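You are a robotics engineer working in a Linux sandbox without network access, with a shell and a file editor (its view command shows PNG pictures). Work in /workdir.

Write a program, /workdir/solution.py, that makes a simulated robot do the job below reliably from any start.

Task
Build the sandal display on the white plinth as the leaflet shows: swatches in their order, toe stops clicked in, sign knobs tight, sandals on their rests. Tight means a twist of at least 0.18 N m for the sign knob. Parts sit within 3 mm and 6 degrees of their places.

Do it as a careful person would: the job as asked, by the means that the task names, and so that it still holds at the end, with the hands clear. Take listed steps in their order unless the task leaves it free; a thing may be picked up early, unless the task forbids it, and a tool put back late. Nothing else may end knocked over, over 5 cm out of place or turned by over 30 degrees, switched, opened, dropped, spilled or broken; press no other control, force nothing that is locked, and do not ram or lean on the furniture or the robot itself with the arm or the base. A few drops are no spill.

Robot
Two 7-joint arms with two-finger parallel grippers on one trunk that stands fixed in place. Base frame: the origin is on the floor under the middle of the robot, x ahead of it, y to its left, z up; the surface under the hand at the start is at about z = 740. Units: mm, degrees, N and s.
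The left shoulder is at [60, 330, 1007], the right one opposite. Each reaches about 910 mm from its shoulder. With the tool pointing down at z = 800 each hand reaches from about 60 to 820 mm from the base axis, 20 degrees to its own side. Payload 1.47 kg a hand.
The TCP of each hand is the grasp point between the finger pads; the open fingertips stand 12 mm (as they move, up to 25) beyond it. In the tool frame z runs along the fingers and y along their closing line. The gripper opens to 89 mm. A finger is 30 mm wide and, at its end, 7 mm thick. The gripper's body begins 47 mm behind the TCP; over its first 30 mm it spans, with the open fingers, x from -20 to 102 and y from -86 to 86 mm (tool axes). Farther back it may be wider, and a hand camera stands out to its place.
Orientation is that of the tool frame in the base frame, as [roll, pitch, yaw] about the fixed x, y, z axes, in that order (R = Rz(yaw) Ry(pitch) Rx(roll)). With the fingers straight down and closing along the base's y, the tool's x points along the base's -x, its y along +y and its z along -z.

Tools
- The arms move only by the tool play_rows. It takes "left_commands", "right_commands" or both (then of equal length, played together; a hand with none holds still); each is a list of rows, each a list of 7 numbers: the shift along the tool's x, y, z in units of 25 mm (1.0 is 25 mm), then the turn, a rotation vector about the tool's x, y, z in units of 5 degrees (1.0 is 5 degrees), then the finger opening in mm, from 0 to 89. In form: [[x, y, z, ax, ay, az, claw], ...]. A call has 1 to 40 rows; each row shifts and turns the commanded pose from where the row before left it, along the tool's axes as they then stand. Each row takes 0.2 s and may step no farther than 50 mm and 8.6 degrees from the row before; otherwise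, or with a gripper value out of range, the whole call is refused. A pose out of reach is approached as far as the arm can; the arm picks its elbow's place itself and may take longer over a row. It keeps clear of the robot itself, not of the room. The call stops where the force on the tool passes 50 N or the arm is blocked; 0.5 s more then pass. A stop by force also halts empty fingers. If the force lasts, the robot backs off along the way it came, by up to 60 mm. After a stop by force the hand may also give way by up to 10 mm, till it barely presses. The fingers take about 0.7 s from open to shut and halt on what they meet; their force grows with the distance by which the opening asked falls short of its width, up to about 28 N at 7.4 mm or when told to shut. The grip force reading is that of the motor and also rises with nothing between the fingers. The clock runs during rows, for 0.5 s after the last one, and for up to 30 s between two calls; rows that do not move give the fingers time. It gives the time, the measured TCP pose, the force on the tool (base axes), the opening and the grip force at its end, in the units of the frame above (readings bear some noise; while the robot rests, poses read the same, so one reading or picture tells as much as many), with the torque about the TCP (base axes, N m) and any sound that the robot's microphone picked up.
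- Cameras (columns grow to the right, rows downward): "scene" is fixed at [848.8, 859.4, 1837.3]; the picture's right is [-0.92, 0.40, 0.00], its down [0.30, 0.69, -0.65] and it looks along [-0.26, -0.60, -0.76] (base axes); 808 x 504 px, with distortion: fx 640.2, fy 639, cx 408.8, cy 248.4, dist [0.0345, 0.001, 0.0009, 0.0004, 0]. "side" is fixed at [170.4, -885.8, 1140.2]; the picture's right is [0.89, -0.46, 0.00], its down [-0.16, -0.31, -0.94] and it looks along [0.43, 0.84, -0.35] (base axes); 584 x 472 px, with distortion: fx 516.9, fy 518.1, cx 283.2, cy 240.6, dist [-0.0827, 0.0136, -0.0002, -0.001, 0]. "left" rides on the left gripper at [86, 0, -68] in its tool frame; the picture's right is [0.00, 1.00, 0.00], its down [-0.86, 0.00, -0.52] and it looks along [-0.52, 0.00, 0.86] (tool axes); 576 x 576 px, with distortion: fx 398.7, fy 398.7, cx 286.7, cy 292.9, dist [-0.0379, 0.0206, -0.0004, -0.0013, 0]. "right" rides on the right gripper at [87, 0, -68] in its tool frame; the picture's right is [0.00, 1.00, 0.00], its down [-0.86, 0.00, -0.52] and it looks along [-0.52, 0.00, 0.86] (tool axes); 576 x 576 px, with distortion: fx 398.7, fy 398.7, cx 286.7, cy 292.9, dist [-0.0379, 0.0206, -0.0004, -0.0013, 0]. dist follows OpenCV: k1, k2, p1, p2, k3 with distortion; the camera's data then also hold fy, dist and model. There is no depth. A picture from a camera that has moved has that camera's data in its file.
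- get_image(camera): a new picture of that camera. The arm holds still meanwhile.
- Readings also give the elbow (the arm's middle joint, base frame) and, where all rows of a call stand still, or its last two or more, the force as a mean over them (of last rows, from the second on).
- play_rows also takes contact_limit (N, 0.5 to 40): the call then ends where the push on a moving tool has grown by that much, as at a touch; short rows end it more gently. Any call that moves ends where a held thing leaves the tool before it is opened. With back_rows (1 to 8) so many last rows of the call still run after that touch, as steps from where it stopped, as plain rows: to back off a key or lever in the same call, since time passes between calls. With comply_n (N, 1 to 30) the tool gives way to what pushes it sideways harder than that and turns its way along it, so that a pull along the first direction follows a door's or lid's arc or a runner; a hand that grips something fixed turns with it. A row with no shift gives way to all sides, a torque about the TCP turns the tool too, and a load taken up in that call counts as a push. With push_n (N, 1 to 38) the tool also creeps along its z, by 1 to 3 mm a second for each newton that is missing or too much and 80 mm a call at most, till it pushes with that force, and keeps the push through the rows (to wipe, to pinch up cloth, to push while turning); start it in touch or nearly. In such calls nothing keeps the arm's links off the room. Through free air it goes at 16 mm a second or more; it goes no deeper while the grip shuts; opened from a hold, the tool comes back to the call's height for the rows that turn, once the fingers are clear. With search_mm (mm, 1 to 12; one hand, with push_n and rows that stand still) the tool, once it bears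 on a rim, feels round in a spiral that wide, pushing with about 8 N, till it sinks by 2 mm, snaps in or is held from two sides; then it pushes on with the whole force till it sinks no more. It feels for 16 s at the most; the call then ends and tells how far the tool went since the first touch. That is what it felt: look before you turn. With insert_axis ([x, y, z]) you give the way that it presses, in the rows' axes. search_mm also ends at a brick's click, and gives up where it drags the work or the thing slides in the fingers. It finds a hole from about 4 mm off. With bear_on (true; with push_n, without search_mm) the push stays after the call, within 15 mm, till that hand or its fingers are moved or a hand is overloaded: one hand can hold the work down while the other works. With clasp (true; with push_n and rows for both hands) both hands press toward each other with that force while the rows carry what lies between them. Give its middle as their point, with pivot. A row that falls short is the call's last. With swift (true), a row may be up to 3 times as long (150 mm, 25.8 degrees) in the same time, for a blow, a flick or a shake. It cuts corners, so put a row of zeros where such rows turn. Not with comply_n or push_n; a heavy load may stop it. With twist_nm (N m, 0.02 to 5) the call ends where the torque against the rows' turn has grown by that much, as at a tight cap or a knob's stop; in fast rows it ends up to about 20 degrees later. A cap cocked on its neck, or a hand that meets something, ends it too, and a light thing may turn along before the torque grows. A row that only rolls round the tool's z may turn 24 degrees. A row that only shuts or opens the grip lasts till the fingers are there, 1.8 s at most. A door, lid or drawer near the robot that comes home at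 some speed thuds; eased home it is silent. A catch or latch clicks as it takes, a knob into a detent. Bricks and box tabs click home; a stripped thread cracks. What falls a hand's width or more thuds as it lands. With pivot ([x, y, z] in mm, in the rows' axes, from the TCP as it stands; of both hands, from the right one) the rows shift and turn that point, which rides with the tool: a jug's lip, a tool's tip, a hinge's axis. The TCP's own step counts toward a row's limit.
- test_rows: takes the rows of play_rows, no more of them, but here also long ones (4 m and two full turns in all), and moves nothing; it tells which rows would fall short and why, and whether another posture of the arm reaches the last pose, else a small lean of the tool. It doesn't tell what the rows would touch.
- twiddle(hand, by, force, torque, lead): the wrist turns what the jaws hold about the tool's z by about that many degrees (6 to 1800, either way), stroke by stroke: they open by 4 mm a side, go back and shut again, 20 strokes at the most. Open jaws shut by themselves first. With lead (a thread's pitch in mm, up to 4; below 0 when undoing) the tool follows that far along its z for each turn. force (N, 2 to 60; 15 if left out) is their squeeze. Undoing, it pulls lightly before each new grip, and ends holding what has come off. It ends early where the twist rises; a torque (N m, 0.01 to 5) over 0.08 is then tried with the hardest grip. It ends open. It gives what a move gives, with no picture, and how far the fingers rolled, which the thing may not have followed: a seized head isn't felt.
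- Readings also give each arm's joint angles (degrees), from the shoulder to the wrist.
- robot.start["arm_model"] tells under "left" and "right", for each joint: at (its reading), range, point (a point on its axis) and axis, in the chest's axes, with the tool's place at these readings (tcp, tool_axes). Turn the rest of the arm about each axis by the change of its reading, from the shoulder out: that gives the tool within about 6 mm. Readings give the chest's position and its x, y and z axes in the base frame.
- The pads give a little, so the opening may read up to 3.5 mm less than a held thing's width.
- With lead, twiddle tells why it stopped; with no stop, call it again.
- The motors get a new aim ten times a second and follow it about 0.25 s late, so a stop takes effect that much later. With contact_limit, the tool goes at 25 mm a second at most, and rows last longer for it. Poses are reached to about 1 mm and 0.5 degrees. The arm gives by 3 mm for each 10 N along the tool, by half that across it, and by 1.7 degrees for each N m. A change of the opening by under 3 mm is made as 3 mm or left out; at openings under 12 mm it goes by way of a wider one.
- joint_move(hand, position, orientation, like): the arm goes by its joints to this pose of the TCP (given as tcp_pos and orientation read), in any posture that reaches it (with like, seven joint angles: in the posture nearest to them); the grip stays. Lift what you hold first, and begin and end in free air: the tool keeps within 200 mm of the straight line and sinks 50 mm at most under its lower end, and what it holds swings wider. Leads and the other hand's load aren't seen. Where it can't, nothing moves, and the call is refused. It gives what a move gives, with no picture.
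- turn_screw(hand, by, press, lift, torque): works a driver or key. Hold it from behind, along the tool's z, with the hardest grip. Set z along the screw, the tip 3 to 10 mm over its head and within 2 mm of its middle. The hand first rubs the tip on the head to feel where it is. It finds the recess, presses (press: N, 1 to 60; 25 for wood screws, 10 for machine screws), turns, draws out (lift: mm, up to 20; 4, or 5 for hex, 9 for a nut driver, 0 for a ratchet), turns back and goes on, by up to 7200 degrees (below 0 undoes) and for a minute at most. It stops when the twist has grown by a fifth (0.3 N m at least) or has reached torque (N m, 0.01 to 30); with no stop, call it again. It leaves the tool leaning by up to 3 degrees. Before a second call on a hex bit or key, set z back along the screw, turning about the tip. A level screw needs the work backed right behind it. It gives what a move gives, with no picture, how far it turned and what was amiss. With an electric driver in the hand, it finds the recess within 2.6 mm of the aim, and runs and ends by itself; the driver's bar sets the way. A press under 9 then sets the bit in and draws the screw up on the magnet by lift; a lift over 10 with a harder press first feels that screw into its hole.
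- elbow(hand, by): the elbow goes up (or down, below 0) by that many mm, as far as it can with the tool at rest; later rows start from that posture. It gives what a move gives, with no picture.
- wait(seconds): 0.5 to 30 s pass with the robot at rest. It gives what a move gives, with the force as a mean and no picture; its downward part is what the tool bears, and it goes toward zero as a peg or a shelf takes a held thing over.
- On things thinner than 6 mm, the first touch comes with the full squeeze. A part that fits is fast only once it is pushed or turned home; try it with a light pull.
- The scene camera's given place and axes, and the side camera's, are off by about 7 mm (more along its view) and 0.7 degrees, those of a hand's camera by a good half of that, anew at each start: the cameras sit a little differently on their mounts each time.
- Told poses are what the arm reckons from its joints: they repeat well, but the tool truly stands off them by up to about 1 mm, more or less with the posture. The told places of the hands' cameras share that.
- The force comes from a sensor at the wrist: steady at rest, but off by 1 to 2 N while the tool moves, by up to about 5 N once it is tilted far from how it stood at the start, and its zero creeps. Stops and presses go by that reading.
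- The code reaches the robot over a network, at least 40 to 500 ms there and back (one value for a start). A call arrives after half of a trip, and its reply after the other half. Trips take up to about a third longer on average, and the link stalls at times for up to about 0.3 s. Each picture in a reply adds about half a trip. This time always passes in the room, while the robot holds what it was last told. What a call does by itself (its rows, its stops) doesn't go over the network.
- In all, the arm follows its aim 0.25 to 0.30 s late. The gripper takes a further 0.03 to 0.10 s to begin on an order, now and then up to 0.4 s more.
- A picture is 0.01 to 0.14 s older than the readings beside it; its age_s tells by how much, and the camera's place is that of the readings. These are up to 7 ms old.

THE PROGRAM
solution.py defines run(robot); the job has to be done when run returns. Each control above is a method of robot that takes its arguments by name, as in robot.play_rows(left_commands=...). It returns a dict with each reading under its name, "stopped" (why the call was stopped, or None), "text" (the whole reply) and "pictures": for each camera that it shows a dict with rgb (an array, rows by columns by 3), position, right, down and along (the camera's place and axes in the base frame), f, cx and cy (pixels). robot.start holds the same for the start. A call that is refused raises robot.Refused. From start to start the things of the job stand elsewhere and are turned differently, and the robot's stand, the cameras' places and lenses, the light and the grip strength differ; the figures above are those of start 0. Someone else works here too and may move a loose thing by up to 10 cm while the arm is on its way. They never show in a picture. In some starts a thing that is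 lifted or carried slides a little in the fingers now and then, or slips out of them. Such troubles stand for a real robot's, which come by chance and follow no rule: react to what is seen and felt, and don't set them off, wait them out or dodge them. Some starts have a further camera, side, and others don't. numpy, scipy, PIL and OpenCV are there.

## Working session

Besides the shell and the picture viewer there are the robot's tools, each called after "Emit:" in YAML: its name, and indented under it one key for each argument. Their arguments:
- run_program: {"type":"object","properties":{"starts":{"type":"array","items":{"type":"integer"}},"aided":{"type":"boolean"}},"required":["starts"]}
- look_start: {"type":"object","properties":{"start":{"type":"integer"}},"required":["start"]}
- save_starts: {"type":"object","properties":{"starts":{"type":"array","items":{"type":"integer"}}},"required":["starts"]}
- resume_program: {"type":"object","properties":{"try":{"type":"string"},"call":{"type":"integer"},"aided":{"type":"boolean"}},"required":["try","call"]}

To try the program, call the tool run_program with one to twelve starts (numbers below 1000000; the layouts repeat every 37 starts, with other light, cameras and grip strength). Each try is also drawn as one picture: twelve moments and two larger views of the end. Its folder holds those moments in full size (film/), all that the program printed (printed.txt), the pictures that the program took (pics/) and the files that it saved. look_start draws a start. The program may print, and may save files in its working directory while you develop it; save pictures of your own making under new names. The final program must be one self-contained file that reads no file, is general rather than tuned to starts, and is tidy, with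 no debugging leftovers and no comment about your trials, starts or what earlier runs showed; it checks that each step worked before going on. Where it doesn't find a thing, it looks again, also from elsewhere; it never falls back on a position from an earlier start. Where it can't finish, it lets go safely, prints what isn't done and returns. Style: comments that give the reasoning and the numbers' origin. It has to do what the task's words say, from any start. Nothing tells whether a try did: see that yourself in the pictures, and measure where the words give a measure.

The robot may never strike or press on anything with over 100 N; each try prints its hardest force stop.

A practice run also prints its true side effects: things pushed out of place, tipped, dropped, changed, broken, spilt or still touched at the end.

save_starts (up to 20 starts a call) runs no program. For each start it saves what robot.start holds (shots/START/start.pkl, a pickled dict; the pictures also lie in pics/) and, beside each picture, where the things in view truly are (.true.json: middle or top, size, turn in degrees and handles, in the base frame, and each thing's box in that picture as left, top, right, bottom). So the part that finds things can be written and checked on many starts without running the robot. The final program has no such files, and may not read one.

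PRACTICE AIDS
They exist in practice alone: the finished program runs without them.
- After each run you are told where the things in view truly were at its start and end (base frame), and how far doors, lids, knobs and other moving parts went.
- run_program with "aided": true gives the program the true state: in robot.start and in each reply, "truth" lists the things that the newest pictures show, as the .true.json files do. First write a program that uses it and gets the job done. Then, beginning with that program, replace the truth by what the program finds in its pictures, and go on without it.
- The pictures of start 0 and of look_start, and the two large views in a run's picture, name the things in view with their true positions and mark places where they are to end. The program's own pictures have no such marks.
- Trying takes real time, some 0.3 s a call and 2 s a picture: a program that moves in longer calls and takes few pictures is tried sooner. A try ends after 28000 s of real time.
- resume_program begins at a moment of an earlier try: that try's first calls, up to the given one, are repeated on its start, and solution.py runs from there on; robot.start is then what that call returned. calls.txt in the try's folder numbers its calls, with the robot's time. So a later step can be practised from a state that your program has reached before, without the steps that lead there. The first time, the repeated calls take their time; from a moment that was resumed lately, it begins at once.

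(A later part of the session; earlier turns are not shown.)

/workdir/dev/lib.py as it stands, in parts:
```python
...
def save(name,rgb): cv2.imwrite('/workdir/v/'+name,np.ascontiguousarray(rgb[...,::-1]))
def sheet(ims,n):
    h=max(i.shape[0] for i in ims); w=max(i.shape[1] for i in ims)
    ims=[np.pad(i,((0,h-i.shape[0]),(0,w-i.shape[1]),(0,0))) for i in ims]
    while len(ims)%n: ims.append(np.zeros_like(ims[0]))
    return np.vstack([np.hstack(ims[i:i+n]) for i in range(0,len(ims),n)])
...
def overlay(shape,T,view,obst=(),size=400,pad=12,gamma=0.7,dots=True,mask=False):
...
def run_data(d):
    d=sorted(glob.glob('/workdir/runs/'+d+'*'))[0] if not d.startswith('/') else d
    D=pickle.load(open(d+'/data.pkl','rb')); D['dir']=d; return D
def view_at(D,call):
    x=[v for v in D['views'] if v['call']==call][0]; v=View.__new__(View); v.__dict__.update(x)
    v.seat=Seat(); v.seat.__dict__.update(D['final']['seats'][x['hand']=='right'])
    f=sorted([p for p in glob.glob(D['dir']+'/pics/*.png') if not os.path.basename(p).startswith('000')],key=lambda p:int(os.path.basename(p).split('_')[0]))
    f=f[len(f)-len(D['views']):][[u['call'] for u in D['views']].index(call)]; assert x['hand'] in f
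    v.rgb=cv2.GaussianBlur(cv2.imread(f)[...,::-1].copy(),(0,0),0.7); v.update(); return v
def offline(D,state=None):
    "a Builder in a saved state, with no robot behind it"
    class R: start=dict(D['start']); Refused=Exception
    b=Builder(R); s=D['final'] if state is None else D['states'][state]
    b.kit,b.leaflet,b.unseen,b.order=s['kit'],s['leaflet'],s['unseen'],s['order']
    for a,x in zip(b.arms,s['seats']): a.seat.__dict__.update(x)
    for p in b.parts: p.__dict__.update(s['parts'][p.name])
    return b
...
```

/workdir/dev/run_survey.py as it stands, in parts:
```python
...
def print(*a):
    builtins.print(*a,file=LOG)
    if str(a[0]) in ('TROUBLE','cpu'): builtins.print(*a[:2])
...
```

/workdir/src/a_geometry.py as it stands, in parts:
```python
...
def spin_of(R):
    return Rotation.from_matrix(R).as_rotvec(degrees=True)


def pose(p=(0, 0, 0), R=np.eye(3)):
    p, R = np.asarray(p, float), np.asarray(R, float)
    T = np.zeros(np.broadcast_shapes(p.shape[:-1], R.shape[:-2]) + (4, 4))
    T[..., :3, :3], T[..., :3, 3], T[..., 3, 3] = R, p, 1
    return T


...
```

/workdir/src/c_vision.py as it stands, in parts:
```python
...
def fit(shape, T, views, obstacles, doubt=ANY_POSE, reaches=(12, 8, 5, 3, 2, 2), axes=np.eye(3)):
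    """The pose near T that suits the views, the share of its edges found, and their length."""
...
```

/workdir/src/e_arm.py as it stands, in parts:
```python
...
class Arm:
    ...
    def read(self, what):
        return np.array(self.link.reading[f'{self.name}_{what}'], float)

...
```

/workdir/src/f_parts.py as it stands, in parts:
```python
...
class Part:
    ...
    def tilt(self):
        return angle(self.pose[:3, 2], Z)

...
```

```bash
cd /workdir && cat dev/lib.py; grep -n "spot right shoe rest\|spot left shoe rest" runs/045_start353/log.txt
```

```text
"the program's modules, for offline tests"
import glob,json,pickle,sys,os
for f in sorted(glob.glob('/workdir/src/[a-y]_*.py')): exec(compile(open(f).read(),f,'exec'))
np.set_printoptions(suppress=True,precision=2,linewidth=200)
def save(name,rgb): cv2.imwrite('/workdir/v/'+name,np.ascontiguousarray(rgb[...,::-1]))
def sheet(ims,n):
    h=max(i.shape[0] for i in ims); w=max(i.shape[1] for i in ims)
    ims=[np.pad(i,((0,h-i.shape[0]),(0,w-i.shape[1]),(0,0))) for i in ims]
    while len(ims)%n: ims.append(np.zeros_like(ims[0]))
    return np.vstack([np.hstack(ims[i:i+n]) for i in range(0,len(ims),n)])
def label(im,t):
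    im=np.ascontiguousarray(im); cv2.putText(im,str(t),(3,14),0,0.45,(255,0,255),1); return im
def old_view(png,opening=89,seat=None):
    c=json.load(open(png[:-4]+'.json')); c['rgb']=cv2.imread(png)[...,::-1].copy()
    cam=pose(c['position'],np.array([c['right'],c['down'],c['along']]).T)
    return View(c,cam@inverse(CAMERA),opening,seat or Seat())
def overlay(shape,T,view,obst=(),size=400,pad=12,gamma=0.7,dots=True,mask=False):
    "crop round the model with its visible edge points"
    m=Match(shape,T,view,grown(obst,-0.8) if len(obst) else obst,2)
    uv=view.project(apply(T,shape.vertices)); c=(uv.min(0)+uv.max(0))/2; r=min(np.ptp(uv,axis=0).max()/2+pad,300); s=size/(2*r)
    M=np.array([[s,0,size/2-s*c[0]],[0,s,size/2-s*c[1]]])
    im=((view.rgb/255.)**gamma*255).astype(np.uint8)
    if mask: im=im//(2-view.open[...,None])
    im=cv2.warpAffine(im,M,(size,size),flags=cv2.INTER_CUBIC)
    if dots:
      for p,st,o in zip(m.pixels,m.strength,m.offset):
        q=(M[:,:2]@p+M[:,2]); good=st*np.exp(-.5*(o/1.2)**2)>0.35
        cv2.circle(im,(int(q[0]*8),int(q[1]*8)),9,(0,255,0) if good else (255,0,255),-1,cv2.LINE_AA,3)
    return im
def load_run(d):
    D=pickle.load(open(d+'/data.pkl','rb')); seats={}; V=[]
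    for x in D['views']:
        v=View.__new__(View); v.__dict__.update(x)
        s=seats.setdefault(x['hand'],Seat()); s.__dict__.update(x['seat']); v.seat=s; v.update(); V.append(v)
    T={}
    for v in V:
        for t in v.truth or []: T.setdefault((t['name'],tuple(np.round(np.array(t['centre'])/8))),t)
    return D['kit'],V,list(T.values())
RUNS=sorted(glob.glob('/workdir/runs/021_*')+glob.glob('/workdir/runs/023_*'))
def crop(v,p,r,size=250,g=.55,text=''):
    p=np.asarray(p,float); c=v.project(p[None])[0]; rr=r*v.focal[0]/np.linalg.norm(p-v.eye); s=size/2/rr
    im=cv2.warpAffine(((v.rgb/255.)**g*255).astype(np.uint8),np.array([[s,0,size/2-s*c[0]],[0,s,size/2-s*c[1]]]),(size,size),flags=cv2.INTER_CUBIC)
    return label(im,'%s d%.0f el%.0f'%(text,np.linalg.norm(p-v.eye),90-angle(v.eye-p,Z)))
def nearest(V,p,n=3): return sorted([v for v in V if v.shows(np.asarray(p,float)[None])[0]],key=lambda v:np.linalg.norm(v.eye-p))[:n]

def log(*a): pass
def trace(*a): pass
def keep(*a): pass
def show(*a): pass
def truth_error(*a): return ''
def run_data(d):
    d=sorted(glob.glob('/workdir/runs/'+d+'*'))[0] if not d.startswith('/') else d
    D=pickle.load(open(d+'/data.pkl','rb')); D['dir']=d; return D
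def view_at(D,call):
    x=[v for v in D['views'] if v['call']==call][0]; v=View.__new__(View); v.__dict__.update(x)
    v.seat=Seat(); v.seat.__dict__.update(D['final']['seats'][x['hand']=='right'])
    f=sorted([p for p in glob.glob(D['dir']+'/pics/*.png') if not os.path.basename(p).startswith('000')],key=lambda p:int(os.path.basename(p).split('_')[0]))
    f=f[len(f)-len(D['views']):][[u['call'] for u in D['views']].index(call)]; assert x['hand'] in f
    v.rgb=cv2.GaussianBlur(cv2.imread(f)[...,::-1].copy(),(0,0),0.7); v.update(); return v
def offline(D,state=None):
    "a Builder in a saved state, with no robot behind it"
    class R: start=dict(D['start']); Refused=Exception
    b=Builder(R); s=D['final'] if state is None else D['states'][state]
    b.kit,b.leaflet,b.unseen,b.order=s['kit'],s['leaflet'],s['unseen'],s['order']
    for a,x in zip(b.arms,s['seats']): a.seat.__dict__.update(x)
    for p in b.parts: p.__dict__.update(s['parts'][p.name])
    return b
def final_run(run,kit_xy):
    "views of a run of the final build, with the cameras calibrated anew"
    cache='/tmp/%s.seats'%run
    f=sorted([p for p in glob.glob('/workdir/runs/%s/pics/*.png'%run) if not os.path.basename(p).startswith('000')],key=lambda p:int(os.path.basename(p).split('_')[0]))
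    hand=lambda p:'left' if 'left' in os.path.basename(p) else 'right'
    if not os.path.exists(cache):
        seats={h:Seat() for h in ('left','right')}; kit=pose((*kit_xy,765)); P,Fx=plinth_shape(),fixture_boxes(); V=[old_view(p,89,seats[hand(p)]) for p in f[:22]]
        for h in seats:
            own=[v for v,p in zip(V,f) if hand(p)==h][:5]; seats[h].white=white_of(own,kit); calibrate(P,kit,own,Fx,False)
        for v in V: v.update()
        for _ in range(3): kit,found=calibrate(P,kit,V,Fx,True)
        print('kit',kit[:3,3],np.round(found,1)); pickle.dump((kit,{h:s.__dict__ for h,s in seats.items()}),open(cache,'wb'))
    kit,s=pickle.load(open(cache,'rb')); seats={h:Seat() for h in s}
    for h in s: seats[h].__dict__.update(s[h])
    by={int(os.path.basename(p).split('_')[0]):p for p in f}
    return kit,lambda n,opening=89:old_view(by[n],opening,seats[hand(by[n])])
```

```bash
cd /workdir && cat src/j_builder.py src/z_run.py
```

```text
# ----------------------------------------------------------------------------------------------
# Building: the leaflet's steps, with the two-handed press of a toe stop and the turning of a knob.
# ----------------------------------------------------------------------------------------------

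SIDES = {1: 'left', -1: 'right'}
POST_HEIGHT = {1: 55.0, -1: 85.0}      # the leaflet has the short post on the left
SLOT_DEPTH = 11.0
IN_SLOT = pose(Z * (26 - SLOT_DEPTH))
SIGN_Z, ROD_TOP = 134.5, 205.0         # on the poles' shoulders
KNOB_Z, THREAD = 190.5, 6.0            # a knob's foot when tight, and how far it is screwed down (pitch 1 mm)
SAG = pose((-0.6, 0, 1.3), spin(Y * -5))       # a rest hangs toe down by the play of its tenon
SANDAL_X = 3.5
STOP_PROUD = 0.6                       # a toe stop's shoulder over the rest before it clicks
TIGHT = 0.24                           # N m: the 0.18 asked for, and the torque reading's scatter twice over


class Builder(Porter):
    def __init__(self, robot):
        super().__init__(robot)
        self.swatches = {colour: swatch(colour) for colour in PRINTED}
        self.holder, self.ticket, self.sign = holder(), ticket(), sign()
        self.posts = {1: post('short post', POST_HEIGHT[1]), -1: post('long post', POST_HEIGHT[-1])}
        self.rests, self.stops, self.poles, self.knobs = (
            {side: make(f'{word} {name}') for side, word in SIDES.items()}
            for make, name in ((rest, 'shoe rest'), (stop, 'toe stop'), (pole, 'sign pole'), (knob, 'sign knob')))
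        self.sandals = {side: sandal(f'{word} sandal', side) for side, word in SIDES.items()}
        groups = (self.swatches, self.posts, self.rests, self.stops, self.poles, self.knobs, self.sandals)
        self.parts = [self.holder, self.ticket, self.sign] + [part for group in groups for part in group.values()]
        self.order = []

    def steps(self):
        """The leaflet's steps in their order, as words and what does them."""
        steps = [('finding the plinth and the parts, and reading the leaflet', self.take_stock)]
        steps += [(f'swatch {k + 1} of 5', functools.partial(self.set_swatch, k)) for k in range(len(WELLS))]
        steps += [('ticket holder', self.set_holder), ('ticket', self.set_ticket)]
        for words, work in (('post', self.set_post), ('shoe rest', self.set_rest), ('toe stop', self.set_stop),
                            ('sign pole', self.set_pole), ('sign', None), ('sign knob', self.set_knob),
                            ('sandal', self.set_sandal)):
            steps += [(f'{word} {words}', functools.partial(work, side)) for side, word in SIDES.items()] if work else [
                (words, self.set_sign)]
        return steps + [('seeing that no jolt has tipped the ticket', functools.partial(self.set_ticket, last=True))]

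    def take_stock(self):
        views = self.find_kit()
        # These come standing in their racks; each is looked at before it is gripped.
        racked = [(self.ticket, pose((-144.5, 406, -13), spin(Y * 4)))]
        for side in SIDES:
            racked += [(self.posts[side], pose((20, side * RACK_Y, -14))),
                       (self.poles[side], pose((75, side * RACK_Y, -14))),
                       (self.stops[side], pose((-35, side * RACK_Y, 6))),
                       (self.rests[side], pose((-9.9, side * PEG_Y, -3), spin(Y * -3.5)))]
        for part, T in racked:
            part.pose, part.sure = self.kit @ T, True
        for group in ([*self.sandals.values(), self.sign],
                      [part for part in self.swatches.values() if part.colour != 'black'],
                      [self.holder, self.swatches['black'], *self.knobs.values()]):
            self.spot(group, views)
        leftward = [0 if part.pose is None else part.pose[1, 3] - self.kit[1, 3] for part in self.knobs.values()]
        if leftward[0] < leftward[1]:
            self.knobs[1].pose, self.knobs[-1].pose = self.knobs[-1].pose, self.knobs[1].pose
        self.unseen = self.unseen[:0]
        self.order = self.read_leaflet()

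    def on_plinth(self, part, x, y, z, depth, **options):
        return Place(pose((x, y, z)) @ part.alike(), depth, frame=self.kit, **options)

    def set_swatch(self, k):
        part = self.swatches[self.order[k]]
        self.bring(part, self.on_plinth(part, *WELLS[k], -SEAT_DEPTH, SEAT_DEPTH))

    def set_holder(self):
        self.bring(self.holder, self.on_plinth(self.holder, *RECESS, -SEAT_DEPTH, SEAT_DEPTH, fine=True))

    def set_ticket(self, last=False):
        """The ticket keeps its print toward the robot, as it has in its stand.

        The slot's play lets it lean by 7 degrees; upright, it stands by itself. Later jolts may tip it again, so it
        is seen to once more at the end, and only then must it stay."""
        base, aside = self.holder, 0.0
        # The holder sits level in its recess, though pictures tell its tilt only to about 2 degrees.
        level = turned(base.pose, spin(swing(base.pose[:3, 2], Z)), base.middle())
        base.pose = max(level @ base.alike(), key=lambda T: T[:3, 0] @ self.kit[:3, 0])
        for attempt in range(14 if last else 7):
            self.bring(self.ticket, Place(IN_SLOT[None], SLOT_DEPTH, base, lean=9))
            lean = self.ticket_lean()
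            if lean is None:
                self.ticket.sure = False
            elif abs(lean) < (2 if attempt < 4 else 4):        # upright, or at least well within the 6 allowed
                return
            else:
                # The side that it falls to again shows a steady error of the arm's, which this sums up.
                aside = np.clip(aside - 0.5 * np.sign(lean) * bool(attempt), -2, 2)
                self.steady_ticket(base.pose @ shifted(IN_SLOT, X * aside))
        if last:
            raise Trouble('the ticket does not stay upright')

    def steady_ticket(self, upright):
        """Close the pads round the ticket's top 7 mm, with 0.5 mm of play a side, till it has settled on its foot.

        After a squeeze, the opening pads would flick it over."""
        arm = self.straddle(self.ticket, upright, 9)
        if arm:
            arm.play([[0.0] * 6 + [3.0]] * 10 + arm.still(3))
            self.withdraw(arm)

    def ticket_lean(self):
        """How many degrees the ticket leans away from the robot, by a look along its slot; None if it isn't there."""
        card, base = self.ticket, self.holder

        def edge_on(sight, tools):
            return 40 * np.abs(sight @ base.pose[:3, 0]) + 0.1 * angle(sight, -Z)

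        view = self.look(self.use(self.nearer(card.middle())), *framing(card.shape, card.pose), edge_on, [card, base])
        self.confirm(base, view, base.play)
        upright, things = base.pose @ IN_SLOT, self.things([card])
        pivot = apply(upright, Z * SLOT_DEPTH / 2)
        starts = [turned(upright, spin(upright[:3, 1] * lean), pivot) for lean in (0, 3.5, -3.5, 7, -7)]
        T, share, _ = best_fit(card.shape, starts, [view], things, (0.4, 1.5, 0.2, 0.2, 1.5, 0.5), (5, 3, 2, 2))
        lean = np.degrees(apply(inverse(upright) @ T, Z * 42)[0] / (42 - SLOT_DEPTH / 2))
        log('ticket lean', lean, share, truth_error(card, T))  #DEV
        show(card, T, view, self, 'lean %.1f' % lean)  #DEV
        return lean if share > 0.2 else None   # seen edge on, few of its edges show

    def set_post(self, side):
        self.bring(self.posts[side], self.on_plinth(self.posts[side], 0, side * POST_Y, 0, 22.5))

    def rest_place(self, side):
        return self.on_plinth(self.rests[side], 0, side * POST_Y, POST_HEIGHT[side], 18, settles=SAG)

    def set_rest(self, side):
        self.rests[side].play = (1.5, 1.5, 0.3, 1, 0.7, 5)
        self.bring(self.rests[side], self.rest_place(side))

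    def set_stop(self, side):
        part, base, snaps = self.stops[side], self.rests[side], self.link.snaps
        # Of the pin's 7.8 mm, 4.5 are put in; that keeps it up, and it drops the rest of its way by itself.
        loose = Place(pose(TOE_HOLE + Z * 3.3) @ part.alike(), 4.5, base, wobbly=True, yields=True, lean=15,
                      settles=pose(Z * (STOP_PROUD - 3.3)))
        for _ in range(3):
            self.bring(part, loose)
            if self.link.snaps == snaps:
                self.click(part, base, self.rest_place(side).goals()[0])
            if self.link.snaps > snaps:
                self.square(base, self.rest_place(side))
                part.pose = base.pose @ pose(TOE_HOLE)
                return
            part.sure = False
        raise Trouble(f'the {part.name} does not click in')

    def fingertip_poses(self, arm, point, normal, leans, obstacles):
        """Poses in which the shut fingers touch a point of a face with their lowest edge, the easiest first."""
        rolls, leans = np.reshape(np.meshgrid(np.arange(-165, 166, 15), leans), (2, -1))
        axes = tool_axes(arm.bearing(point) + rolls, leans)
        tips = oblong(15, 7, fingertip(0)) @ np.swapaxes(axes, 1, 2)
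        heights = tips @ normal
        touching = heights < heights.min(1, keepdims=True) + 2
        contact = (tips * touching[..., None]).sum(1) / touching.sum(1, keepdims=True)
        tools = pose(point - contact + normal * (contact @ normal - heights.min(1))[:, None], axes)
        gaps, strain = np.stack([arm.room(shifted(tools, Z * up), hand_boxes(0), obstacles)
                                 for up in (8, APPROACH)], axis=1)
        cost = np.where(gaps.min(0) > 4, 10 * strain.max(0) + 0.1 * np.abs(leans) + np.abs(rolls) / 60, np.inf)
        return [(cost[k], tools[k]) for k in np.argsort(cost) if np.isfinite(cost[k])]

    def pressing_poses(self, stop_top, heel, normal, without):
        """Which arm presses and which holds down, and their poses: the easiest pairs that keep clear of each other."""
        pairs, around = [], self.surroundings(without)
        for presser in self.arms:
            helper = self.other(presser)
            for cost, tool in self.fingertip_poses(presser, stop_top, Z, (0,), around)[:10]:
                taken = [grown(presser.body(shifted(tool, Z * up), hand_boxes(0)), 20) for up in (0, 30)]
                obstacles = np.vstack([around] + taken)
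                for more, other in self.fingertip_poses(helper, heel, normal, (0, 15, 25, 35, -15, -25), obstacles)[:2]:
                    pairs.append((cost + more, presser, tool, helper, other))
        return [pair[1:] for pair in sorted(pairs, key=lambda pair: pair[0])]

    def click(self, part, base, level):
        """Press a toe stop home. The toe hangs free, so the other hand holds the heel down meanwhile."""
        level = pose(level[:3, 3], spin(Z * yaw_of(base.pose)))
        top, heel = apply(level, [TOE_HOLE + Z * (STOP_HEIGHT + STOP_PROUD), (90, 0, rest_top(90))])
        normal = level[:3, :3] @ spin(Y * -REST_SLOPE) @ Z
        for presser, tool, helper, other in self.pressing_poses(top, heel, normal, [part, base])[:8]:
            with contextlib.suppress(Trouble):
                self.use(presser)
                self.go(presser, shifted(tool, Z * 30), 0.0)
                self.go(helper, shifted(other, Z * 30), 0.0)
                break
            log('  click poses', 'failed')  #DEV
        else:
            raise Trouble(f'the hands find no room to press the {part.name} in')
        hands, homes = (presser, helper), [shifted(tool, Z * 1.5), other]
        helper.straight_to(other, mm=2.5)
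        helper.settle(other)
        presser.straight_to(homes[0], mm=6, contact_limit=TOUCH)
        presser.settle(pose((*tool[:2, 3], presser.tool()[2, 3]), tool[:3, :3]))
        zeros, aimed, snaps = [arm.read('contact_force')[2] for arm in hands], np.zeros((2, 3)), self.link.snaps

        def both(shifts, count):
            rows = {f'{arm.name}_commands': arm.shift_rows(by / count, np.inf) * count + arm.still(2)
                    for arm, by in zip(hands, shifts)}
            return self.link.call('play_rows', **rows)['stopped']

        # Each arm gives by about 0.6 mm for each newton, and sideways too. The steps make up for
        # that, so that the rest stays level. The robot would break off at 50 N.
        for _ in range(24):
            forces = [arm.read('contact_force')[2] - zero for arm, zero in zip(hands, zeros)]
            if self.link.snaps > snaps or forces[0] > 39:
                log('  press', np.round(forces, 1), [(arm.tool() - home)[:3, 3] for arm, home in zip(hands, homes)], self.link.snaps - snaps, presser.width())  #DEV
                break
            shifts = 0.7 * np.array([(home - arm.tool())[:3, 3] for arm, home in zip(hands, homes)])
            shifts[0, 2] = -2.5
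            shifts[1, 2] = np.clip(shifts[1, 2] - 2.0 * (forces[0] > 1.5), -4, 1) * (forces[1] < 42)
            aimed += shifts
            if both(shifts, 2):
                aimed[:] = 0
                break
        both(-aimed + [Z * 4, Z * 0.01], 8)
        presser.straight_to(shifted(tool, Z * 30))
        helper.shift(Z * 14, mm=2)
        helper.straight_to(shifted(other, Z * 30))
        self.park(helper)

    def square(self, part, place):
        """Turn a rest straight on its post, if need be, by shutting the fingers on it."""
        for _ in range(3):
            points = apply(part.pose, [(-130, 0, 5), (0, 0, 26), (90, 0, 42)])
            arm = self.use(self.nearer(part.middle()))
            if not self.confirm(part, self.look(arm, points, 290, from_new_side([], 0), [part]), part.play):
                raise Trouble(f'the {part.name} is no longer on its post')
            askew = wrap(yaw_of(part.pose) - yaw_of(self.kit))
            log('askew', askew, truth_error(part))  #DEV
            arm = abs(askew) > 1.2 and self.straddle(part, place.goals()[0] @ place.settles)
            if not arm:
                break
            for opening in (0, arm.opening):
                arm.grip(opening)
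            self.withdraw(arm)
        if not place.has(part):
            raise Trouble(f'the {part.name} stays askew')

    def set_pole(self, side):
        self.check_plinth()
        self.bring(self.poles[side], self.on_plinth(self.poles[side], POLE_X, side * POLE_Y, 0, 27, wobbly=True))

    def set_sign(self):
        self.sign.play = (1.5, 1.5, 0.2, 0.2, 1, 0.7)
        self.bring(self.sign, self.on_plinth(self.sign, POLE_X, 0, SIGN_Z, ROD_TOP - SIGN_Z, wobbly=True))

    def set_knob(self, side):
        part, (x, y, _) = self.knobs[side], self.sight_pole(side)
        depth = ROD_TOP - KNOB_Z - THREAD
        self.bring(part, self.on_plinth(part, x, y, KNOB_Z + THREAD, depth, wobbly=True, fine=True))
        self.tighten(part)

    def sight_pole(self, side):
        """Where a pole's rod is, in the kit's frame. A picture from the front tells its y, one from the side its x."""
        part, views = self.poles[side], []
        T = self.kit @ pose((POLE_X, side * POLE_Y, 0))
        points = apply(T, [Z * ROD_TOP, Z * (SIGN_Z - 40)])
        arm = self.use(self.nearer(points[0]))
        for slant in (X, -side * Y):
            views.append(self.look(arm, points, 230, lambda sight, tools: 0.4 * angle(sight, 0.7 * slant - Z),
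                                   [part, self.sign], leans=(-35, -20, 0, 20, 40, 55)))
        seen, share, _ = fit(part.shape, T, views, self.things([part]), (2, 2, 0.2, 0.15, 0.15, 3), (8, 5, 3, 2, 2))
        log('rod', share, apply(inverse(T) @ seen, Z * ROD_TOP), [view.camera[:3, 2] for view in views], truth_error(part, seen))  #DEV
        for view in views: show(part, seen, view, self, 'rod %.2f' % share)  #DEV
        if share > 0.25:
            part.pose = seen
        return apply(inverse(self.kit) @ part.pose, Z * ROD_TOP)

    def stroke_for(self, part):
        """An arm over a knob, and the stroke that it has: the tool's pose at its start, and its angle.

        Where the knob is too far for an upright hand, the hand leans and circles round it."""
        foot, obstacles = part.pose[:3, 3], self.surroundings([part, self.sign])
        rolls = np.arange(160, -161, -8)
        arms = sorted(self.arms, key=lambda arm: abs(arm.shoulder[1] - foot[1]))
        for lean, arm in itertools.product((0, 10, 20, 30, 38), arms):
            axes = tool_axes(arm.bearing(foot) + rolls, lean)
            tools = pose(foot + Z * (4.5 + 15 * np.sin(np.radians(lean))) - fingertip(27) * axes[..., 2], axes)
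            posture = Posture(arm.shoulder, tools)
            free = arm.room(shifted(tools, Z * -THREAD), hand_boxes(27, 37), obstacles)[0] > 1.8
            free &= (posture.stretch < 632) & (np.abs(posture.roll) < 165)
            runs = [list(run) for good, run in itertools.groupby(range(len(rolls)), free.__getitem__) if good]
            run = max(runs, key=len, default=[])
            while len(run) > 11:
                way = self.way_to(self.use(arm), backed(tools[run[0]], APPROACH), 37.0)
                if way and arm.reaches(way + [Stance.near(tools[k], way[-1].heading + rolls[k] - rolls[run[0]])
                                              for k in run[::3] + run[-1:]]):
                    arm.follow(way, 37.0)
                    log('stroke', arm.name, lean, rolls[run[0]], rolls[run[-1]])  #DEV
                    return arm, tools[run[0]], float(rolls[run[0]] - rolls[run[-1]])
                run = run[2:-2]
        raise Trouble(f'no hand can turn the {part.name}')

    def tighten(self, part):
        """Screw a knob down, stroke by stroke, and then ease it on till the wrist feels it tight."""
        arm, start, stroke = self.stroke_for(part)
        before = part.pose
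        if not self.confirm(part, self.snap(arm), (2, 2, 0.3, 0.2, 0.2, 1)):
            raise Trouble(f'the {part.name} is no longer on its rod')
        centre, start = part.pose[:3, 3], shifted(start, (part.pose - before)[:3, 3] * (1, 1, 0))

        def turn(degrees, per_row, still=1, **options):
            here, count = arm.tool(), max(1, int(np.ceil(abs(degrees) / per_row)))
            poses = np.array([turned(here, spin(Z * degrees * k / count), centre) for k in range(1, count + 1)])
            return arm.play(rows_through(here, poses, arm.opening) + arm.still(still), **options)

        def twist():
            return (arm.read('ft_torque') + np.cross(arm.tool()[:3, 3] - centre, arm.read('contact_force')) / 1000)[2]

        def gone():
            return heading - arm.stance().heading

        arm.straight_to(start, mm=6, contact_limit=6)
        heading, total, felt, drifts = arm.stance().heading, 0.0, [], []

        def tight():
            """Two readings show it, or the pads have been slipping for a while at a lesser twist that will do."""
            return len(felt) > 1 and (np.mean(felt[-2:]) > TIGHT or np.sum(np.array(felt) > TIGHT - 0.04) > 14)

        while not tight() and total < 360 * (THREAD + 3):
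            arm.settle(shifted(start, Z * -min(total / 360, THREAD)), 0.6)
            arm.play(arm.still(3))
            zero = twist()
            arm.grip(0)
            if not -4 < arm.width() - 27 < 2:
                break
            seated = bool(felt) or bool(turn(-stroke, ROW_DEGREES, twist_nm=0.1)['stopped'])
            log('  stroke', round(total), round(gone()), round(twist() - zero, 3), arm.read('contact_force'), (arm.tool() - start)[:3, 3], seated)  #DEV
            if not seated:                     # the reading drifts as a leaning hand circles
                drifts.append((twist() - zero) / stroke)
            while seated and not tight() and gone() < stroke - 4:
                turn(-4, 4, still=3)
                felt.append(twist() - zero - np.median(drifts or [0]) * gone())
            log('  ease', round(gone()), np.round(np.array(felt) * 100).astype(int).tolist()) if seated else 0  #DEV
            if np.sum(felt[-3:]) < 3 * 0.06 and np.max(felt, initial=0) < 0.15:
                felt = []                      # something else had stopped the stroke
            total += gone()
            arm.grip(37)
            if not tight():
                turn(gone(), 24, swift=True)
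        arm.grip(37)
        self.withdraw(arm)
        part.pose = shifted(part.pose, Z * -THREAD)
        if not tight():
            raise Trouble(f'the {part.name} does not get tight')
        print(f'The {part.name} is tight, at {np.mean(felt[-2:]):.2f} N m after {total / 360:.1f} turns.')

    def set_sandal(self, side):
        """The leaflet's plan has the middle of the sandal over the post.

        No seat guides it, so it is set down anew unless it is measured to be well within the 3 mm allowed."""
        part, base = self.sandals[side], self.rests[side]
        place = Place(pose((SANDAL_X, 0, rest_top(SANDAL_X)), spin(Y * -REST_SLOPE))[None], base=base)
        for within in (2.0, 2.0, 2.4, 2.8):
            place.within = within
            self.bring(part, place)
            part.sure = self.sight_sandal(part, base)
            if part.sure and place.has(part):
                return
        raise Trouble(f'the {part.name} does not come to lie straight on its rest')

    def sight_sandal(self, part, base):
        """A rest may rock aside under its sandal, so both are fitted to the same two pictures, one from each side.

        Returns whether these show the sandal there."""
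        points = apply(base.pose, [(-135, 0, 5), (0, 0, 26), (110, 0, 50)])
        arm = self.use(self.nearer(part.middle()))
        views = [self.look(arm, points, 280, lambda sight, tools: 0.4 * angle(sight, 0.2 * X + 0.6 * slant - Z),
                           [part, base], leans=(-35, -20, 0, 20, 40)) for slant in (Y, -Y)]
        for thing, doubt in ((base, (2, 3, 0.5, 2, 0.7, 3)), (part, (4, 4, 1, 2, 1, 3))):
            T, share, _ = fit(thing.shape, thing.pose, views, self.things([thing]), doubt, (8, 5, 3, 2, 2))
            log('sight', thing.name, share, (T - thing.pose)[:3, 3], spin_of(T[:3, :3] @ thing.pose[:3, :3].T), truth_error(thing, T), [view.camera[:3, 2] for view in views])  #DEV
            for view in views: show(thing, T, view, self, 'sight %.2f' % share)  #DEV
            if share > thing.proof:
                thing.pose = T
        return share > part.proof

    def clear_hands(self):
        for work in [self.recover] + [functools.partial(self.park, arm) for arm in self.arms]:
            try:
                work()
            except Trouble as trouble:
                print(f'While taking the hands away: {trouble}.')


def run(robot):
    builder = Builder(robot)
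    steps = builder.steps()
    try:
        while steps:
            steps[0][1]()
            steps.pop(0)
    except Trouble as trouble:
        print(f'Stopped: {trouble}. Not done: {", ".join(words for words, _ in steps)}.')
    else:
        print('The sandal display is built.')
    builder.clear_hands()
```

```bash
cd /workdir && cat src/b_models.py; cat /tmp/ed.py
```

```text
# ----------------------------------------------------------------------------------------------
# Models of the kit. All sizes are the parts' own, measured in close-up pictures and by touch.
# A part's frame has its origin in the middle of its foot and z up, as it sits in the display.
# ----------------------------------------------------------------------------------------------


def ring(radius, z, at=(0, 0), count=24):
    a = np.arange(count) * 2 * np.pi / count
    return np.c_[at[0] + radius * np.cos(a), at[1] + radius * np.sin(a), np.full(count, z)]


def oblong(x, y, z, at=(0, 0)):
    """The corners, counter-clockwise, of a level rectangle with the half sizes x and y."""
    return np.array([[at[0] + i * x, at[1] + j * y, z] for i, j in ((1, -1), (1, 1), (-1, 1), (-1, -1))])


def hull_planes(points):
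    return np.unique(ConvexHull(points).equations.round(4), axis=0)


class Solid:
    """A body stretched over a stack of outlines, as edges with the faces to either side."""

    def __init__(self, outlines, colour=None):
        v = np.array(outlines, float)
        after = np.roll(v, -1, axis=1)
        side = unit(np.cross(after[1:] - v[:-1], v[1:] - after[:-1]))
        caps = [np.tile(unit(np.cross(v[k], after[k]).sum(0)) * sign, (1, v.shape[1], 1))
                for k, sign in ((0, -1), (-1, 1))]
        faces = np.vstack([caps[0], side, caps[1]])
        groups = ((v, v[:-1]), (after, v[1:]), (faces[:-1], side), (faces[1:], np.roll(side, 1, axis=1)))
        self.start, self.end, self.face_a, self.face_b = (np.vstack(g).reshape(-1, 3) for g in groups)
        self.sharp = angle(self.face_a, self.face_b) > 50
        self.colour, self.hole = colour, False
        self.planes = hull_planes(v.reshape(-1, 3))            # what lies behind these is hidden


class Band(Solid):
    """A strap: an arch between two outlines. It is open, so its rims count as outlines on its face."""

    def __init__(self, first, second, colour):
        super().__init__([first, second], colour)
        count = len(first)
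        near, far = slice(0, count), slice(count, 2 * count)
        self.face_a[near], self.face_b[far] = self.face_b[near], self.face_a[far]
        self.start[far], self.end[far] = self.end[far].copy(), self.start[far].copy()
        for name in ('start', 'end', 'face_a', 'face_b', 'sharp'):
            setattr(self, name, np.delete(getattr(self, name), [count - 1, 2 * count - 1], axis=0))


class Mark:
    """An outline on a face, counter-clockwise as seen from outside: a hole's rim, for one."""

    def __init__(self, outline, colour=None):
        self.start = np.array(outline, float)
        self.end = np.roll(self.start, -1, axis=0)
        self.face_a = self.face_b = np.tile(unit(np.cross(self.start, self.end).sum(0)), (len(self.start), 1))
        self.sharp = np.ones(len(self.start), bool)
        self.colour, self.hole, self.planes = colour, colour is None, None


def turned_solid(profile, colour):
    return Solid([ring(radius, z) for radius, z in profile], colour)


def block(x, y, z, colour=None, at=(0, 0)):
    return Solid([oblong(x, y, z[0], at), oblong(x, y, z[1], at)], colour)


class Shape:
    """What the cameras match (points along the edges) and what the planner avoids (boxes).

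    Parts that come in pairs share one shape, which tells that either may stand in for the other."""

    def __init__(self, pieces, boxes, spacing=2.5):
        self.pieces, self.boxes = pieces, boxes
        rows = []
        for index, piece in enumerate(pieces):
            for a, b, *faces, sharp in zip(piece.start, piece.end, piece.face_a, piece.face_b, piece.sharp):
                count = max(1, round(np.linalg.norm(b - a) / spacing))
                rows += [[*(a + (b - a) * (k + 0.5) / count), *((b - a) / count), *faces[0], *faces[1],
                          sharp, piece.hole, index] for k in range(count)]
        rows = np.array(rows)
        self.points, self.steps, self.face_a, self.face_b = np.split(rows[:, :12], 4, axis=1)
        self.sharp, self.hole, self.piece = rows[:, 12] > 0, rows[:, 13] > 0, rows[:, 14].astype(int)
        self.mark = self.sharp & (self.face_a == self.face_b).all(1)
        self.vertices = np.vstack([piece.start for piece in pieces])
        self.middle = (self.vertices.min(0) + self.vertices.max(0)) / 2
        self.size = np.ptp(self.vertices, axis=0)


# The kit's frame lies in the middle of the plinth's top, x away from the robot, y to its left.
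BOARD_Z, TABLE_Z = -16.0, -25.0
BOARD_X, BOARD_Y = (-169.0, 189.0), (-439.0, 439.0)
WELLS = [(59.0 - 46 * k, 122.4) for k in range(5)]            # from far to near
RECESS = (-132.0, -114.3)
POST_Y, POLE_X, POLE_Y = 50.0, 138.5, 118.0
RACK_Y, PEG_Y = 410.0, 325.0
SEAT_DEPTH = 8.0                                              # of the wells and the recess
TABLE_TOP = box((-197, 560), (-900, 472), (-55, TABLE_Z))


def plinth_shape():
    pieces = [block(155, 145, (BOARD_Z, 0), 'white'), Mark(oblong(12.4, 25.4, 0, RECESS))]
    pieces += [Mark(ring(13.4, 0, well)) for well in WELLS]
    for side in (1, -1):
        pieces += [Mark(oblong(8.3, 8.3, 22.5, (0, side * POST_Y))),
                   Mark(oblong(6.3, 6.3, 27, (POLE_X, side * POLE_Y)))]
    return Shape(pieces, box((-155, 155), (-145, 145), (-40, 0)), spacing=4)


FLOORS = 3                                                    # the first fixtures: table, board and plinth


def fixture_boxes():
    """Table, board, plinth with its sockets, and the racks and stands that the parts come in."""
    boxes = [box((-600, 900), (-1200, 1200), (-100, TABLE_Z)), box(BOARD_X, BOARD_Y, (-40, BOARD_Z)),
             box((-155, 155), (-145, 145), (-40, 0)),
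             box((143.5, 151), (240, 369), (-40, -2)), box((166, 173.5), (240, 369), (-40, -2)),
             box((-157, -133), (378, 436), (-40, -2))]
    for side in (1, -1):
        for x, y, half, top in ((0, POST_Y, 12, 22.5), (POLE_X, POLE_Y, 10, 27),
                                (-9.5, PEG_Y, 14, -4), (-9.5, PEG_Y, 4.5, 12)):
            boxes.append(box((x - half, x + half), (side * y - half, side * y + half), (-40, top)))
        boxes.append(box((-59, 99), (side * RACK_Y - 16, side * RACK_Y + 16), (-40, 6)))
    return np.vstack(boxes)


def floor_height(x, y):
    """Height of table, board or plinth at places in the kit's frame."""
    on_board = (x > BOARD_X[0]) & (x < BOARD_X[1]) & (y > BOARD_Y[0]) & (y < BOARD_Y[1])
    return np.select([(np.abs(x) < 155) & (np.abs(y) < 145), on_board], [0.0, BOARD_Z], TABLE_Z)


def swatch_shape(colour):
    """A drum with a chamfered foot and a domed top."""
    profile = [(11.5, 0), (12.85, 1.3), (12.85, 19.5), (11.7, 22.2), (8.85, 23.2), (3.2, 23.9)]
    return Shape([turned_solid(profile, colour)], drum(13, (0, 24)), spacing=1.5)


def holder_shape():
    return Shape([block(11.8, 24.8, (0, 26), 'black'), Mark(oblong(1.3, 22.5, 26))],
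                 box((-12, 12), (-25, 25), (0, 26)))


def ticket_shape():
    return Shape([block(1, 22, (0, 42), 'yellow')], box((-1, 1), (-22, 22), (0, 42)))


def post_shape(height):
    return Shape([block(8, 8, (0, height)), block(4.5, 4.5, (height, height + 18))],
                 np.vstack([box((-8, 8), (-8, 8), (0, height)), box((-4.5, 4.5), (-4.5, 4.5), (height, height + 18))]))


@functools.cache
def pole_shape():
    rod = Solid([ring(2.5, z, count=12) for z in (134, 205)])
    return Shape([block(6, 6, (0, 134)), rod],
                 np.vstack([box((-6, 6), (-6, 6), (0, 134)), box((-2.5, 2.5), (-2.5, 2.5), (134, 205))]), spacing=4)


REST_SLOPE, REST_KINK = 10.4, -115.0


def rest_top(x):
    """Height of a rest's top over the foot of its boss: a slope that ends in a level toe."""
    return 26.0 + np.maximum(x, REST_KINK) * np.tan(np.radians(REST_SLOPE))


TOE_HOLE = np.array([-127.0, 0.0, rest_top(-127.0)])


@functools.cache
def rest_shape():
    def on_top(outline, by=0.0):
        return np.c_[outline[:, :2], rest_top(outline[:, 0]) + by]

    corner = ring(22, 0, count=20)
    outline = np.vstack([corner[:6] + (78.2, 5, 0), (REST_KINK, 27, 0), corner[5:11] + (-118.4, 5, 0),
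                         corner[10:16] + (-118.4, -5, 0), (REST_KINK, -27, 0),
                         corner[[15, 16, 17, 18, 19, 0]] + (78.2, -5, 0)])
    plate = Solid([on_top(outline, -8.2), on_top(outline)], 'brown')
    plate.planes = hull_planes(plate.start[plate.start[:, 0] >= REST_KINK])
    pieces = [plate, block(15.5, 15.5, (0, 15), 'brown'),
              Mark(on_top(oblong(5, 5, 0))), Mark(on_top(ring(3.1, 0, TOE_HOLE, 12)))]
    boxes = [box((-118, 102), (-27, 27), (-8, 0), pose((0, 0, rest_top(0)), spin(Y * -REST_SLOPE))),
             box((-140, -112), (-27, 27), (TOE_HOLE[2] - 8, TOE_HOLE[2])), box((-15.5, 15.5), (-15.5, 15.5), (0, 20))]
    return Shape(pieces, np.vstack(boxes), spacing=4)


STOP_HEIGHT = 24.4


@functools.cache
def stop_shape():
    """The origin is at the shoulder, which comes to lie on the rest; the pin points down.

    Brass mirrors what is near it, so its edges are matched without regard to colour."""
    profiles = [(6.4, 0), (6.4, 20), (3.8, STOP_HEIGHT)], [(1.8, -7.8), (2.7, -6.2), (2.7, 0)]
    return Shape([turned_solid(profile, None) for profile in profiles],
                 np.vstack([drum(6.4, (0, STOP_HEIGHT)), box((-3, 3), (-3, 3), (-7.8, 0))]), spacing=1.5)


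def sign_shape():
    holes = [Mark(ring(3.5, 56, (0, side * POLE_Y), 12)) for side in (1, -1)]
    holes += [Mark(ring(3.5, 0, (0, side * POLE_Y), 12)[::-1]) for side in (1, -1)]
    return Shape([block(7, 132, (0, 56), 'teal')] + holes, box((-7, 7), (-132, 132), (0, 56)), spacing=5)


@functools.cache
def knob_shape():
    """A knurled drum on a hub. It mirrors the board and has black on black edges, so no colour is asked for."""
    pieces = [turned_solid([(14, 6), (14, 17), (13.4, 17.8)], None), turned_solid([(7.9, 0), (7.9, 6)], None),
              Mark(ring(3.3, 17.8, count=12)), Mark(ring(3.3, 0, count=12)[::-1])]
    return Shape(pieces, np.vstack([drum(13.6, (6, 18)), drum(8, (0, 6))]), spacing=2)


# The left sandal's insole, counter-clockwise from the toe's tip, and its height along x.
INSOLE = np.array([(-113, -9), (-110, -17.5), (-102.5, -25.5), (-91.5, -31), (-77, -34.5), (-61, -36.5), (-44, -35.5),
                   (-31, -32.5), (-16, -27), (-1, -22), (17, -20.5), (34, -22), (54, -25), (90, -24.5), (101, -19),
                   (108.5, -11.5), (112, -0.5), (108.5, 12), (99.5, 18.5), (87, 23), (49, 27), (14, 30.5), (-1, 32),
                   (-21, 35), (-41, 36.5), (-61, 35), (-77, 31), (-92, 23.5), (-103, 14.5), (-111, 2)])
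INSOLE_HEIGHT = ((-112, -60, 20, 112), (11, 8, 13.4, 16))
# The edges of its two straps: x at the inner foot, x at the outer foot, y of both feet, height.
STRAPS = np.array([[(-74.4, -69.5, -37.1, 35.4, 34.2), (-42.9, -37.5, -37, 35.8, 40.4)],
                   [(-25.8, -23.6, -23.5, 33.3, 46.7), (10.5, 13, -23.7, 33.2, 51)]])


def sandal_waist(side):
    """Behind the straps the sole's edges run parallel, 51 mm apart and some 4 degrees askew."""
    return pose((33, 2.5 * side, 0), spin(Z * -4.4 * side))


def sandal_shape(side):
    """The sandal of the left rest (side 1) or its mirror image for the right one (side -1)."""
    def mirrored(outline):
        return (outline * (1, side, 1))[::side]

    def arch(x_in, x_out, y_in, y_out, height):
        a = np.radians(np.linspace(0, 180, 15))
        across = (1 + np.sign(np.cos(a)) * np.abs(np.cos(a)) ** 0.83) / 2
        return mirrored(np.c_[x_in + (x_out - x_in) * across, y_in + (y_out - y_in) * across,
                              14 + (height - 14) * np.abs(np.sin(a)) ** 0.83])

    pieces = [Mark(mirrored(np.c_[INSOLE, np.interp(INSOLE[:, 0], *INSOLE_HEIGHT)]), 'tan')]
    pieces += [Band(arch(*front), arch(*back), 'white') for front, back in STRAPS]
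    boxes = [box(x, np.multiply(y, side), z) for x, y, z in (
        ((-115, -92), (-33, 25), (0, 11)), ((-92, -20), (-39, 39), (0, 11)), ((-20, 14), (-29, 36), (0, 14)),
        ((56, 115), (-27, 28), (0, 16)), ((-74, -37), (-37, 36), (11, 40)), ((-26, 13), (-24, 33), (11, 51)))]
    return Shape(pieces, np.vstack(boxes + [box((-23, 23), (-26, 26), (0, 15), sandal_waist(side))]), spacing=4)


# The swatches' colours as the leaflet prints them.
PRINTED = dict(blue=(48, 58, 84), red=(120, 54, 46), green=(64, 79, 47), black=(40, 37, 33), yellow=(136, 105, 48))


def on_leaflet(across, up):
    """Points of the leaflet's face, from shares of its 424 x 302 mm; it leans back by 29.5 degrees."""
    across, up = np.broadcast_arrays(across, up)
    return np.c_[302 * up * np.sin(np.radians(29.5)), 424 * (0.5 - across), 302 * up * np.cos(np.radians(29.5))]


def leaflet_shape():
    """Its edge, the dark plan "from above" and some of the frames round its steps."""
    pieces = [Mark(on_leaflet((left, right, right, left), (low, low, high, high))) for left, right, low, high in (
        (0.7095, 0.865, 0.0335, 0.2665), (0, 1, 0, 1), (0.023, 0.215, 0.027, 0.9), (0.407, 0.6, 0.321, 0.9),
        (0.6, 0.978, 0.027, 0.321), (0.023, 0.791, 0.611, 0.9))]
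    for piece in pieces[1:]:
        piece.hole = False
    return Shape(pieces, box((0, 150), (-212, 212), (0, 302), pose(R=spin(Y * 29.5))), spacing=8)
import sys
def sub(f,a,b,n=1):
    p='/workdir/'+f; s=open(p).read()
    if s.count(a)<1 or (n==1 and s.count(a)!=1): print('!! %s: %d matches for %r'%(f,s.count(a),a[:70])); return
    open(p,'w').write(s.replace(a,b))
def between(f,a,b,new):
    "replace from the start of a up to (not including) b"
    p='/workdir/'+f; s=open(p).read(); i=s.index(a); j=s.index(b,i+1) if b else len(s)
    open(p,'w').write(s[:i]+new+s[j:])
B,C,Dd,Ee,F,H,I,J=['src/'+x+'.py' for x in 'b_models c_vision d_body e_arm f_parts h_bench i_porter j_builder'.split()]
```

```bash
cd /workdir && grep -n "^def fit" -A45 src/c_vision.py; cat > /tmp/t353.py <<'E'
exec(open('/workdir/dev/lib.py').read())
D=run_data('045_start353')
print([v['call'] for v in D['views'] if 225<v['call']<240], list(D['states'].keys()) if hasattr(D['states'],'keys') else len(D['states']))
E
python /tmp/t353.py
```

```text
232:def fit(shape, T, views, obstacles, doubt=ANY_POSE, reaches=(12, 8, 5, 3, 2, 2), axes=np.eye(3)):
233-    """The pose near T that suits the views, the share of its edges found, and their length."""
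234-    drift, frame = np.zeros(6), np.kron(np.eye(2), axes)
235-    obstacles = [between(view.eye, apply(T, shape.middle), shape.size.max(), obstacles) for view in views]
236-    for reach in reaches:
237-        about = apply(T, shape.middle)
238-        matches = [Match(shape, T, view, boxes, reach) for view, boxes in zip(views, obstacles)]
239-        step = robust_step(np.vstack([m.by_motion(about) for m in matches]) @ frame,
240-                           np.hstack([m.offset for m in matches]), np.hstack([m.weights() for m in matches]),
241-                           1.0 / np.square(doubt), drift, 0.6 + reach / 3)
242-        drift += step
243-        step = frame @ step
244-        T = shifted(turned(T, spin(step[3:]), about), step[:3])
245-    matches = [Match(shape, T, view, boxes, 2) for view, boxes in zip(views, obstacles)]
246-    length = sum(m.length.sum() for m in matches)
247-    return T, sum(m.support() for m in matches) / (length + 20), length
248-
249-
250-def best_fit(shape, starts, *arguments):
251-    return max((fit(shape, T, *arguments) for T in starts), key=lambda result: result[1])
252-
253-
254-def between(eye, point, size, boxes):
255-    """Those of the boxes that may hide something of this size at the point."""
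256-    if not len(boxes):
257-        return boxes
258-    z = unit(point - eye)
259-    x = unit(np.cross(z, X if abs(z[0]) < 0.9 else Y))
260-    half = size / 2 + 20
261-    beam = box((-half, half), (-half, half), (0, np.linalg.norm(point - eye) + half),
262-               pose(eye, np.c_[x, np.cross(z, x), z]))
263-    return grown(boxes[box_gaps(np.repeat(beam, len(boxes), 0), boxes) < 0], -0.8)
264-
265-
266-def find_plinth(plinth, views, height):
267-    """Coarse pose of the plinth: a pale rectangle with a rim of warm-coloured board round it.
268-
269-    Floor and table can pass for that, so the wells and sockets must be seen in it as well."""
270-    guesses, cell = [], 3.0
271-    u, v = np.meshgrid(np.arange(100, 1000, cell), np.arange(-500, 500, cell), indexing='ij')
272-    for yaw in range(-12, 13, 3):
273-        frame = pose((0, 0, height), spin(Z * yaw))
274-        points = apply(frame, np.c_[u.ravel(), v.ravel(), np.zeros(u.size)])
275-        total, seen = np.zeros(u.shape), np.zeros(u.shape)
276-        for view in views:
277-            rgb = view.sample(view.picture(), view.project(points).reshape(*u.shape, 2)) + 6
[227, 230, 233, 237] [0, 1, 2, 3, 4, 5, 6, 7, 8, 9, 10, 11]
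```

```bash
cd /workdir && cat > /tmp/t353.py <<'E'
exec(open('/workdir/dev/lib.py').read())
D=run_data('045_start353')
b=offline(D,4)
part=b.rests[-1]
views=[view_at(D,c) for c in (230,233)]
things=b.things([part])
print(part.sure, part.tilt())
for doubt,reaches in (((8,8,3,6,6,8),(12,8,5,3,2,2)),((8,8,3,6,6,8),(5,3,2,2)),((3,3,2,2,2,3),(8,5,3,2,2)),((3,3,2,2,2,3),(4,3,2,2)),((8,8,3,6,6,8),(3,2,2))):
    T,s,l=fit(part.shape,part.pose,views,things,doubt,reaches)
    print(doubt,reaches,round(s,2),(T-part.pose)[:3,3],spin_of(T[:3,:3]@part.pose[:3,:3].T))
save('s.png',sheet([overlay(part.shape,part.pose,v,things,600) for v in views],2))
E
python /tmp/t353.py
```

```text
True 3.516715623338555
(8, 8, 3, 6, 6, 8) (12, 8, 5, 3, 2, 2) 0.55 [0.26 2.34 3.46] [9.4  0.26 2.6 ]
(8, 8, 3, 6, 6, 8) (5, 3, 2, 2) 0.58 [ 0.4  -0.87 -0.51] [ 0.28  0.58 -0.03]
(3, 3, 2, 2, 2, 3) (8, 5, 3, 2, 2) 0.58 [ 0.39 -0.84 -0.46] [ 0.25  0.55 -0.02]
(3, 3, 2, 2, 2, 3) (4, 3, 2, 2) 0.58 [ 0.39 -0.67 -0.29] [0.28 0.46 0.09]
(8, 8, 3, 6, 6, 8) (3, 2, 2) 0.59 [ 0.38 -0.48 -0.12] [0.36 0.38 0.2 ]
```

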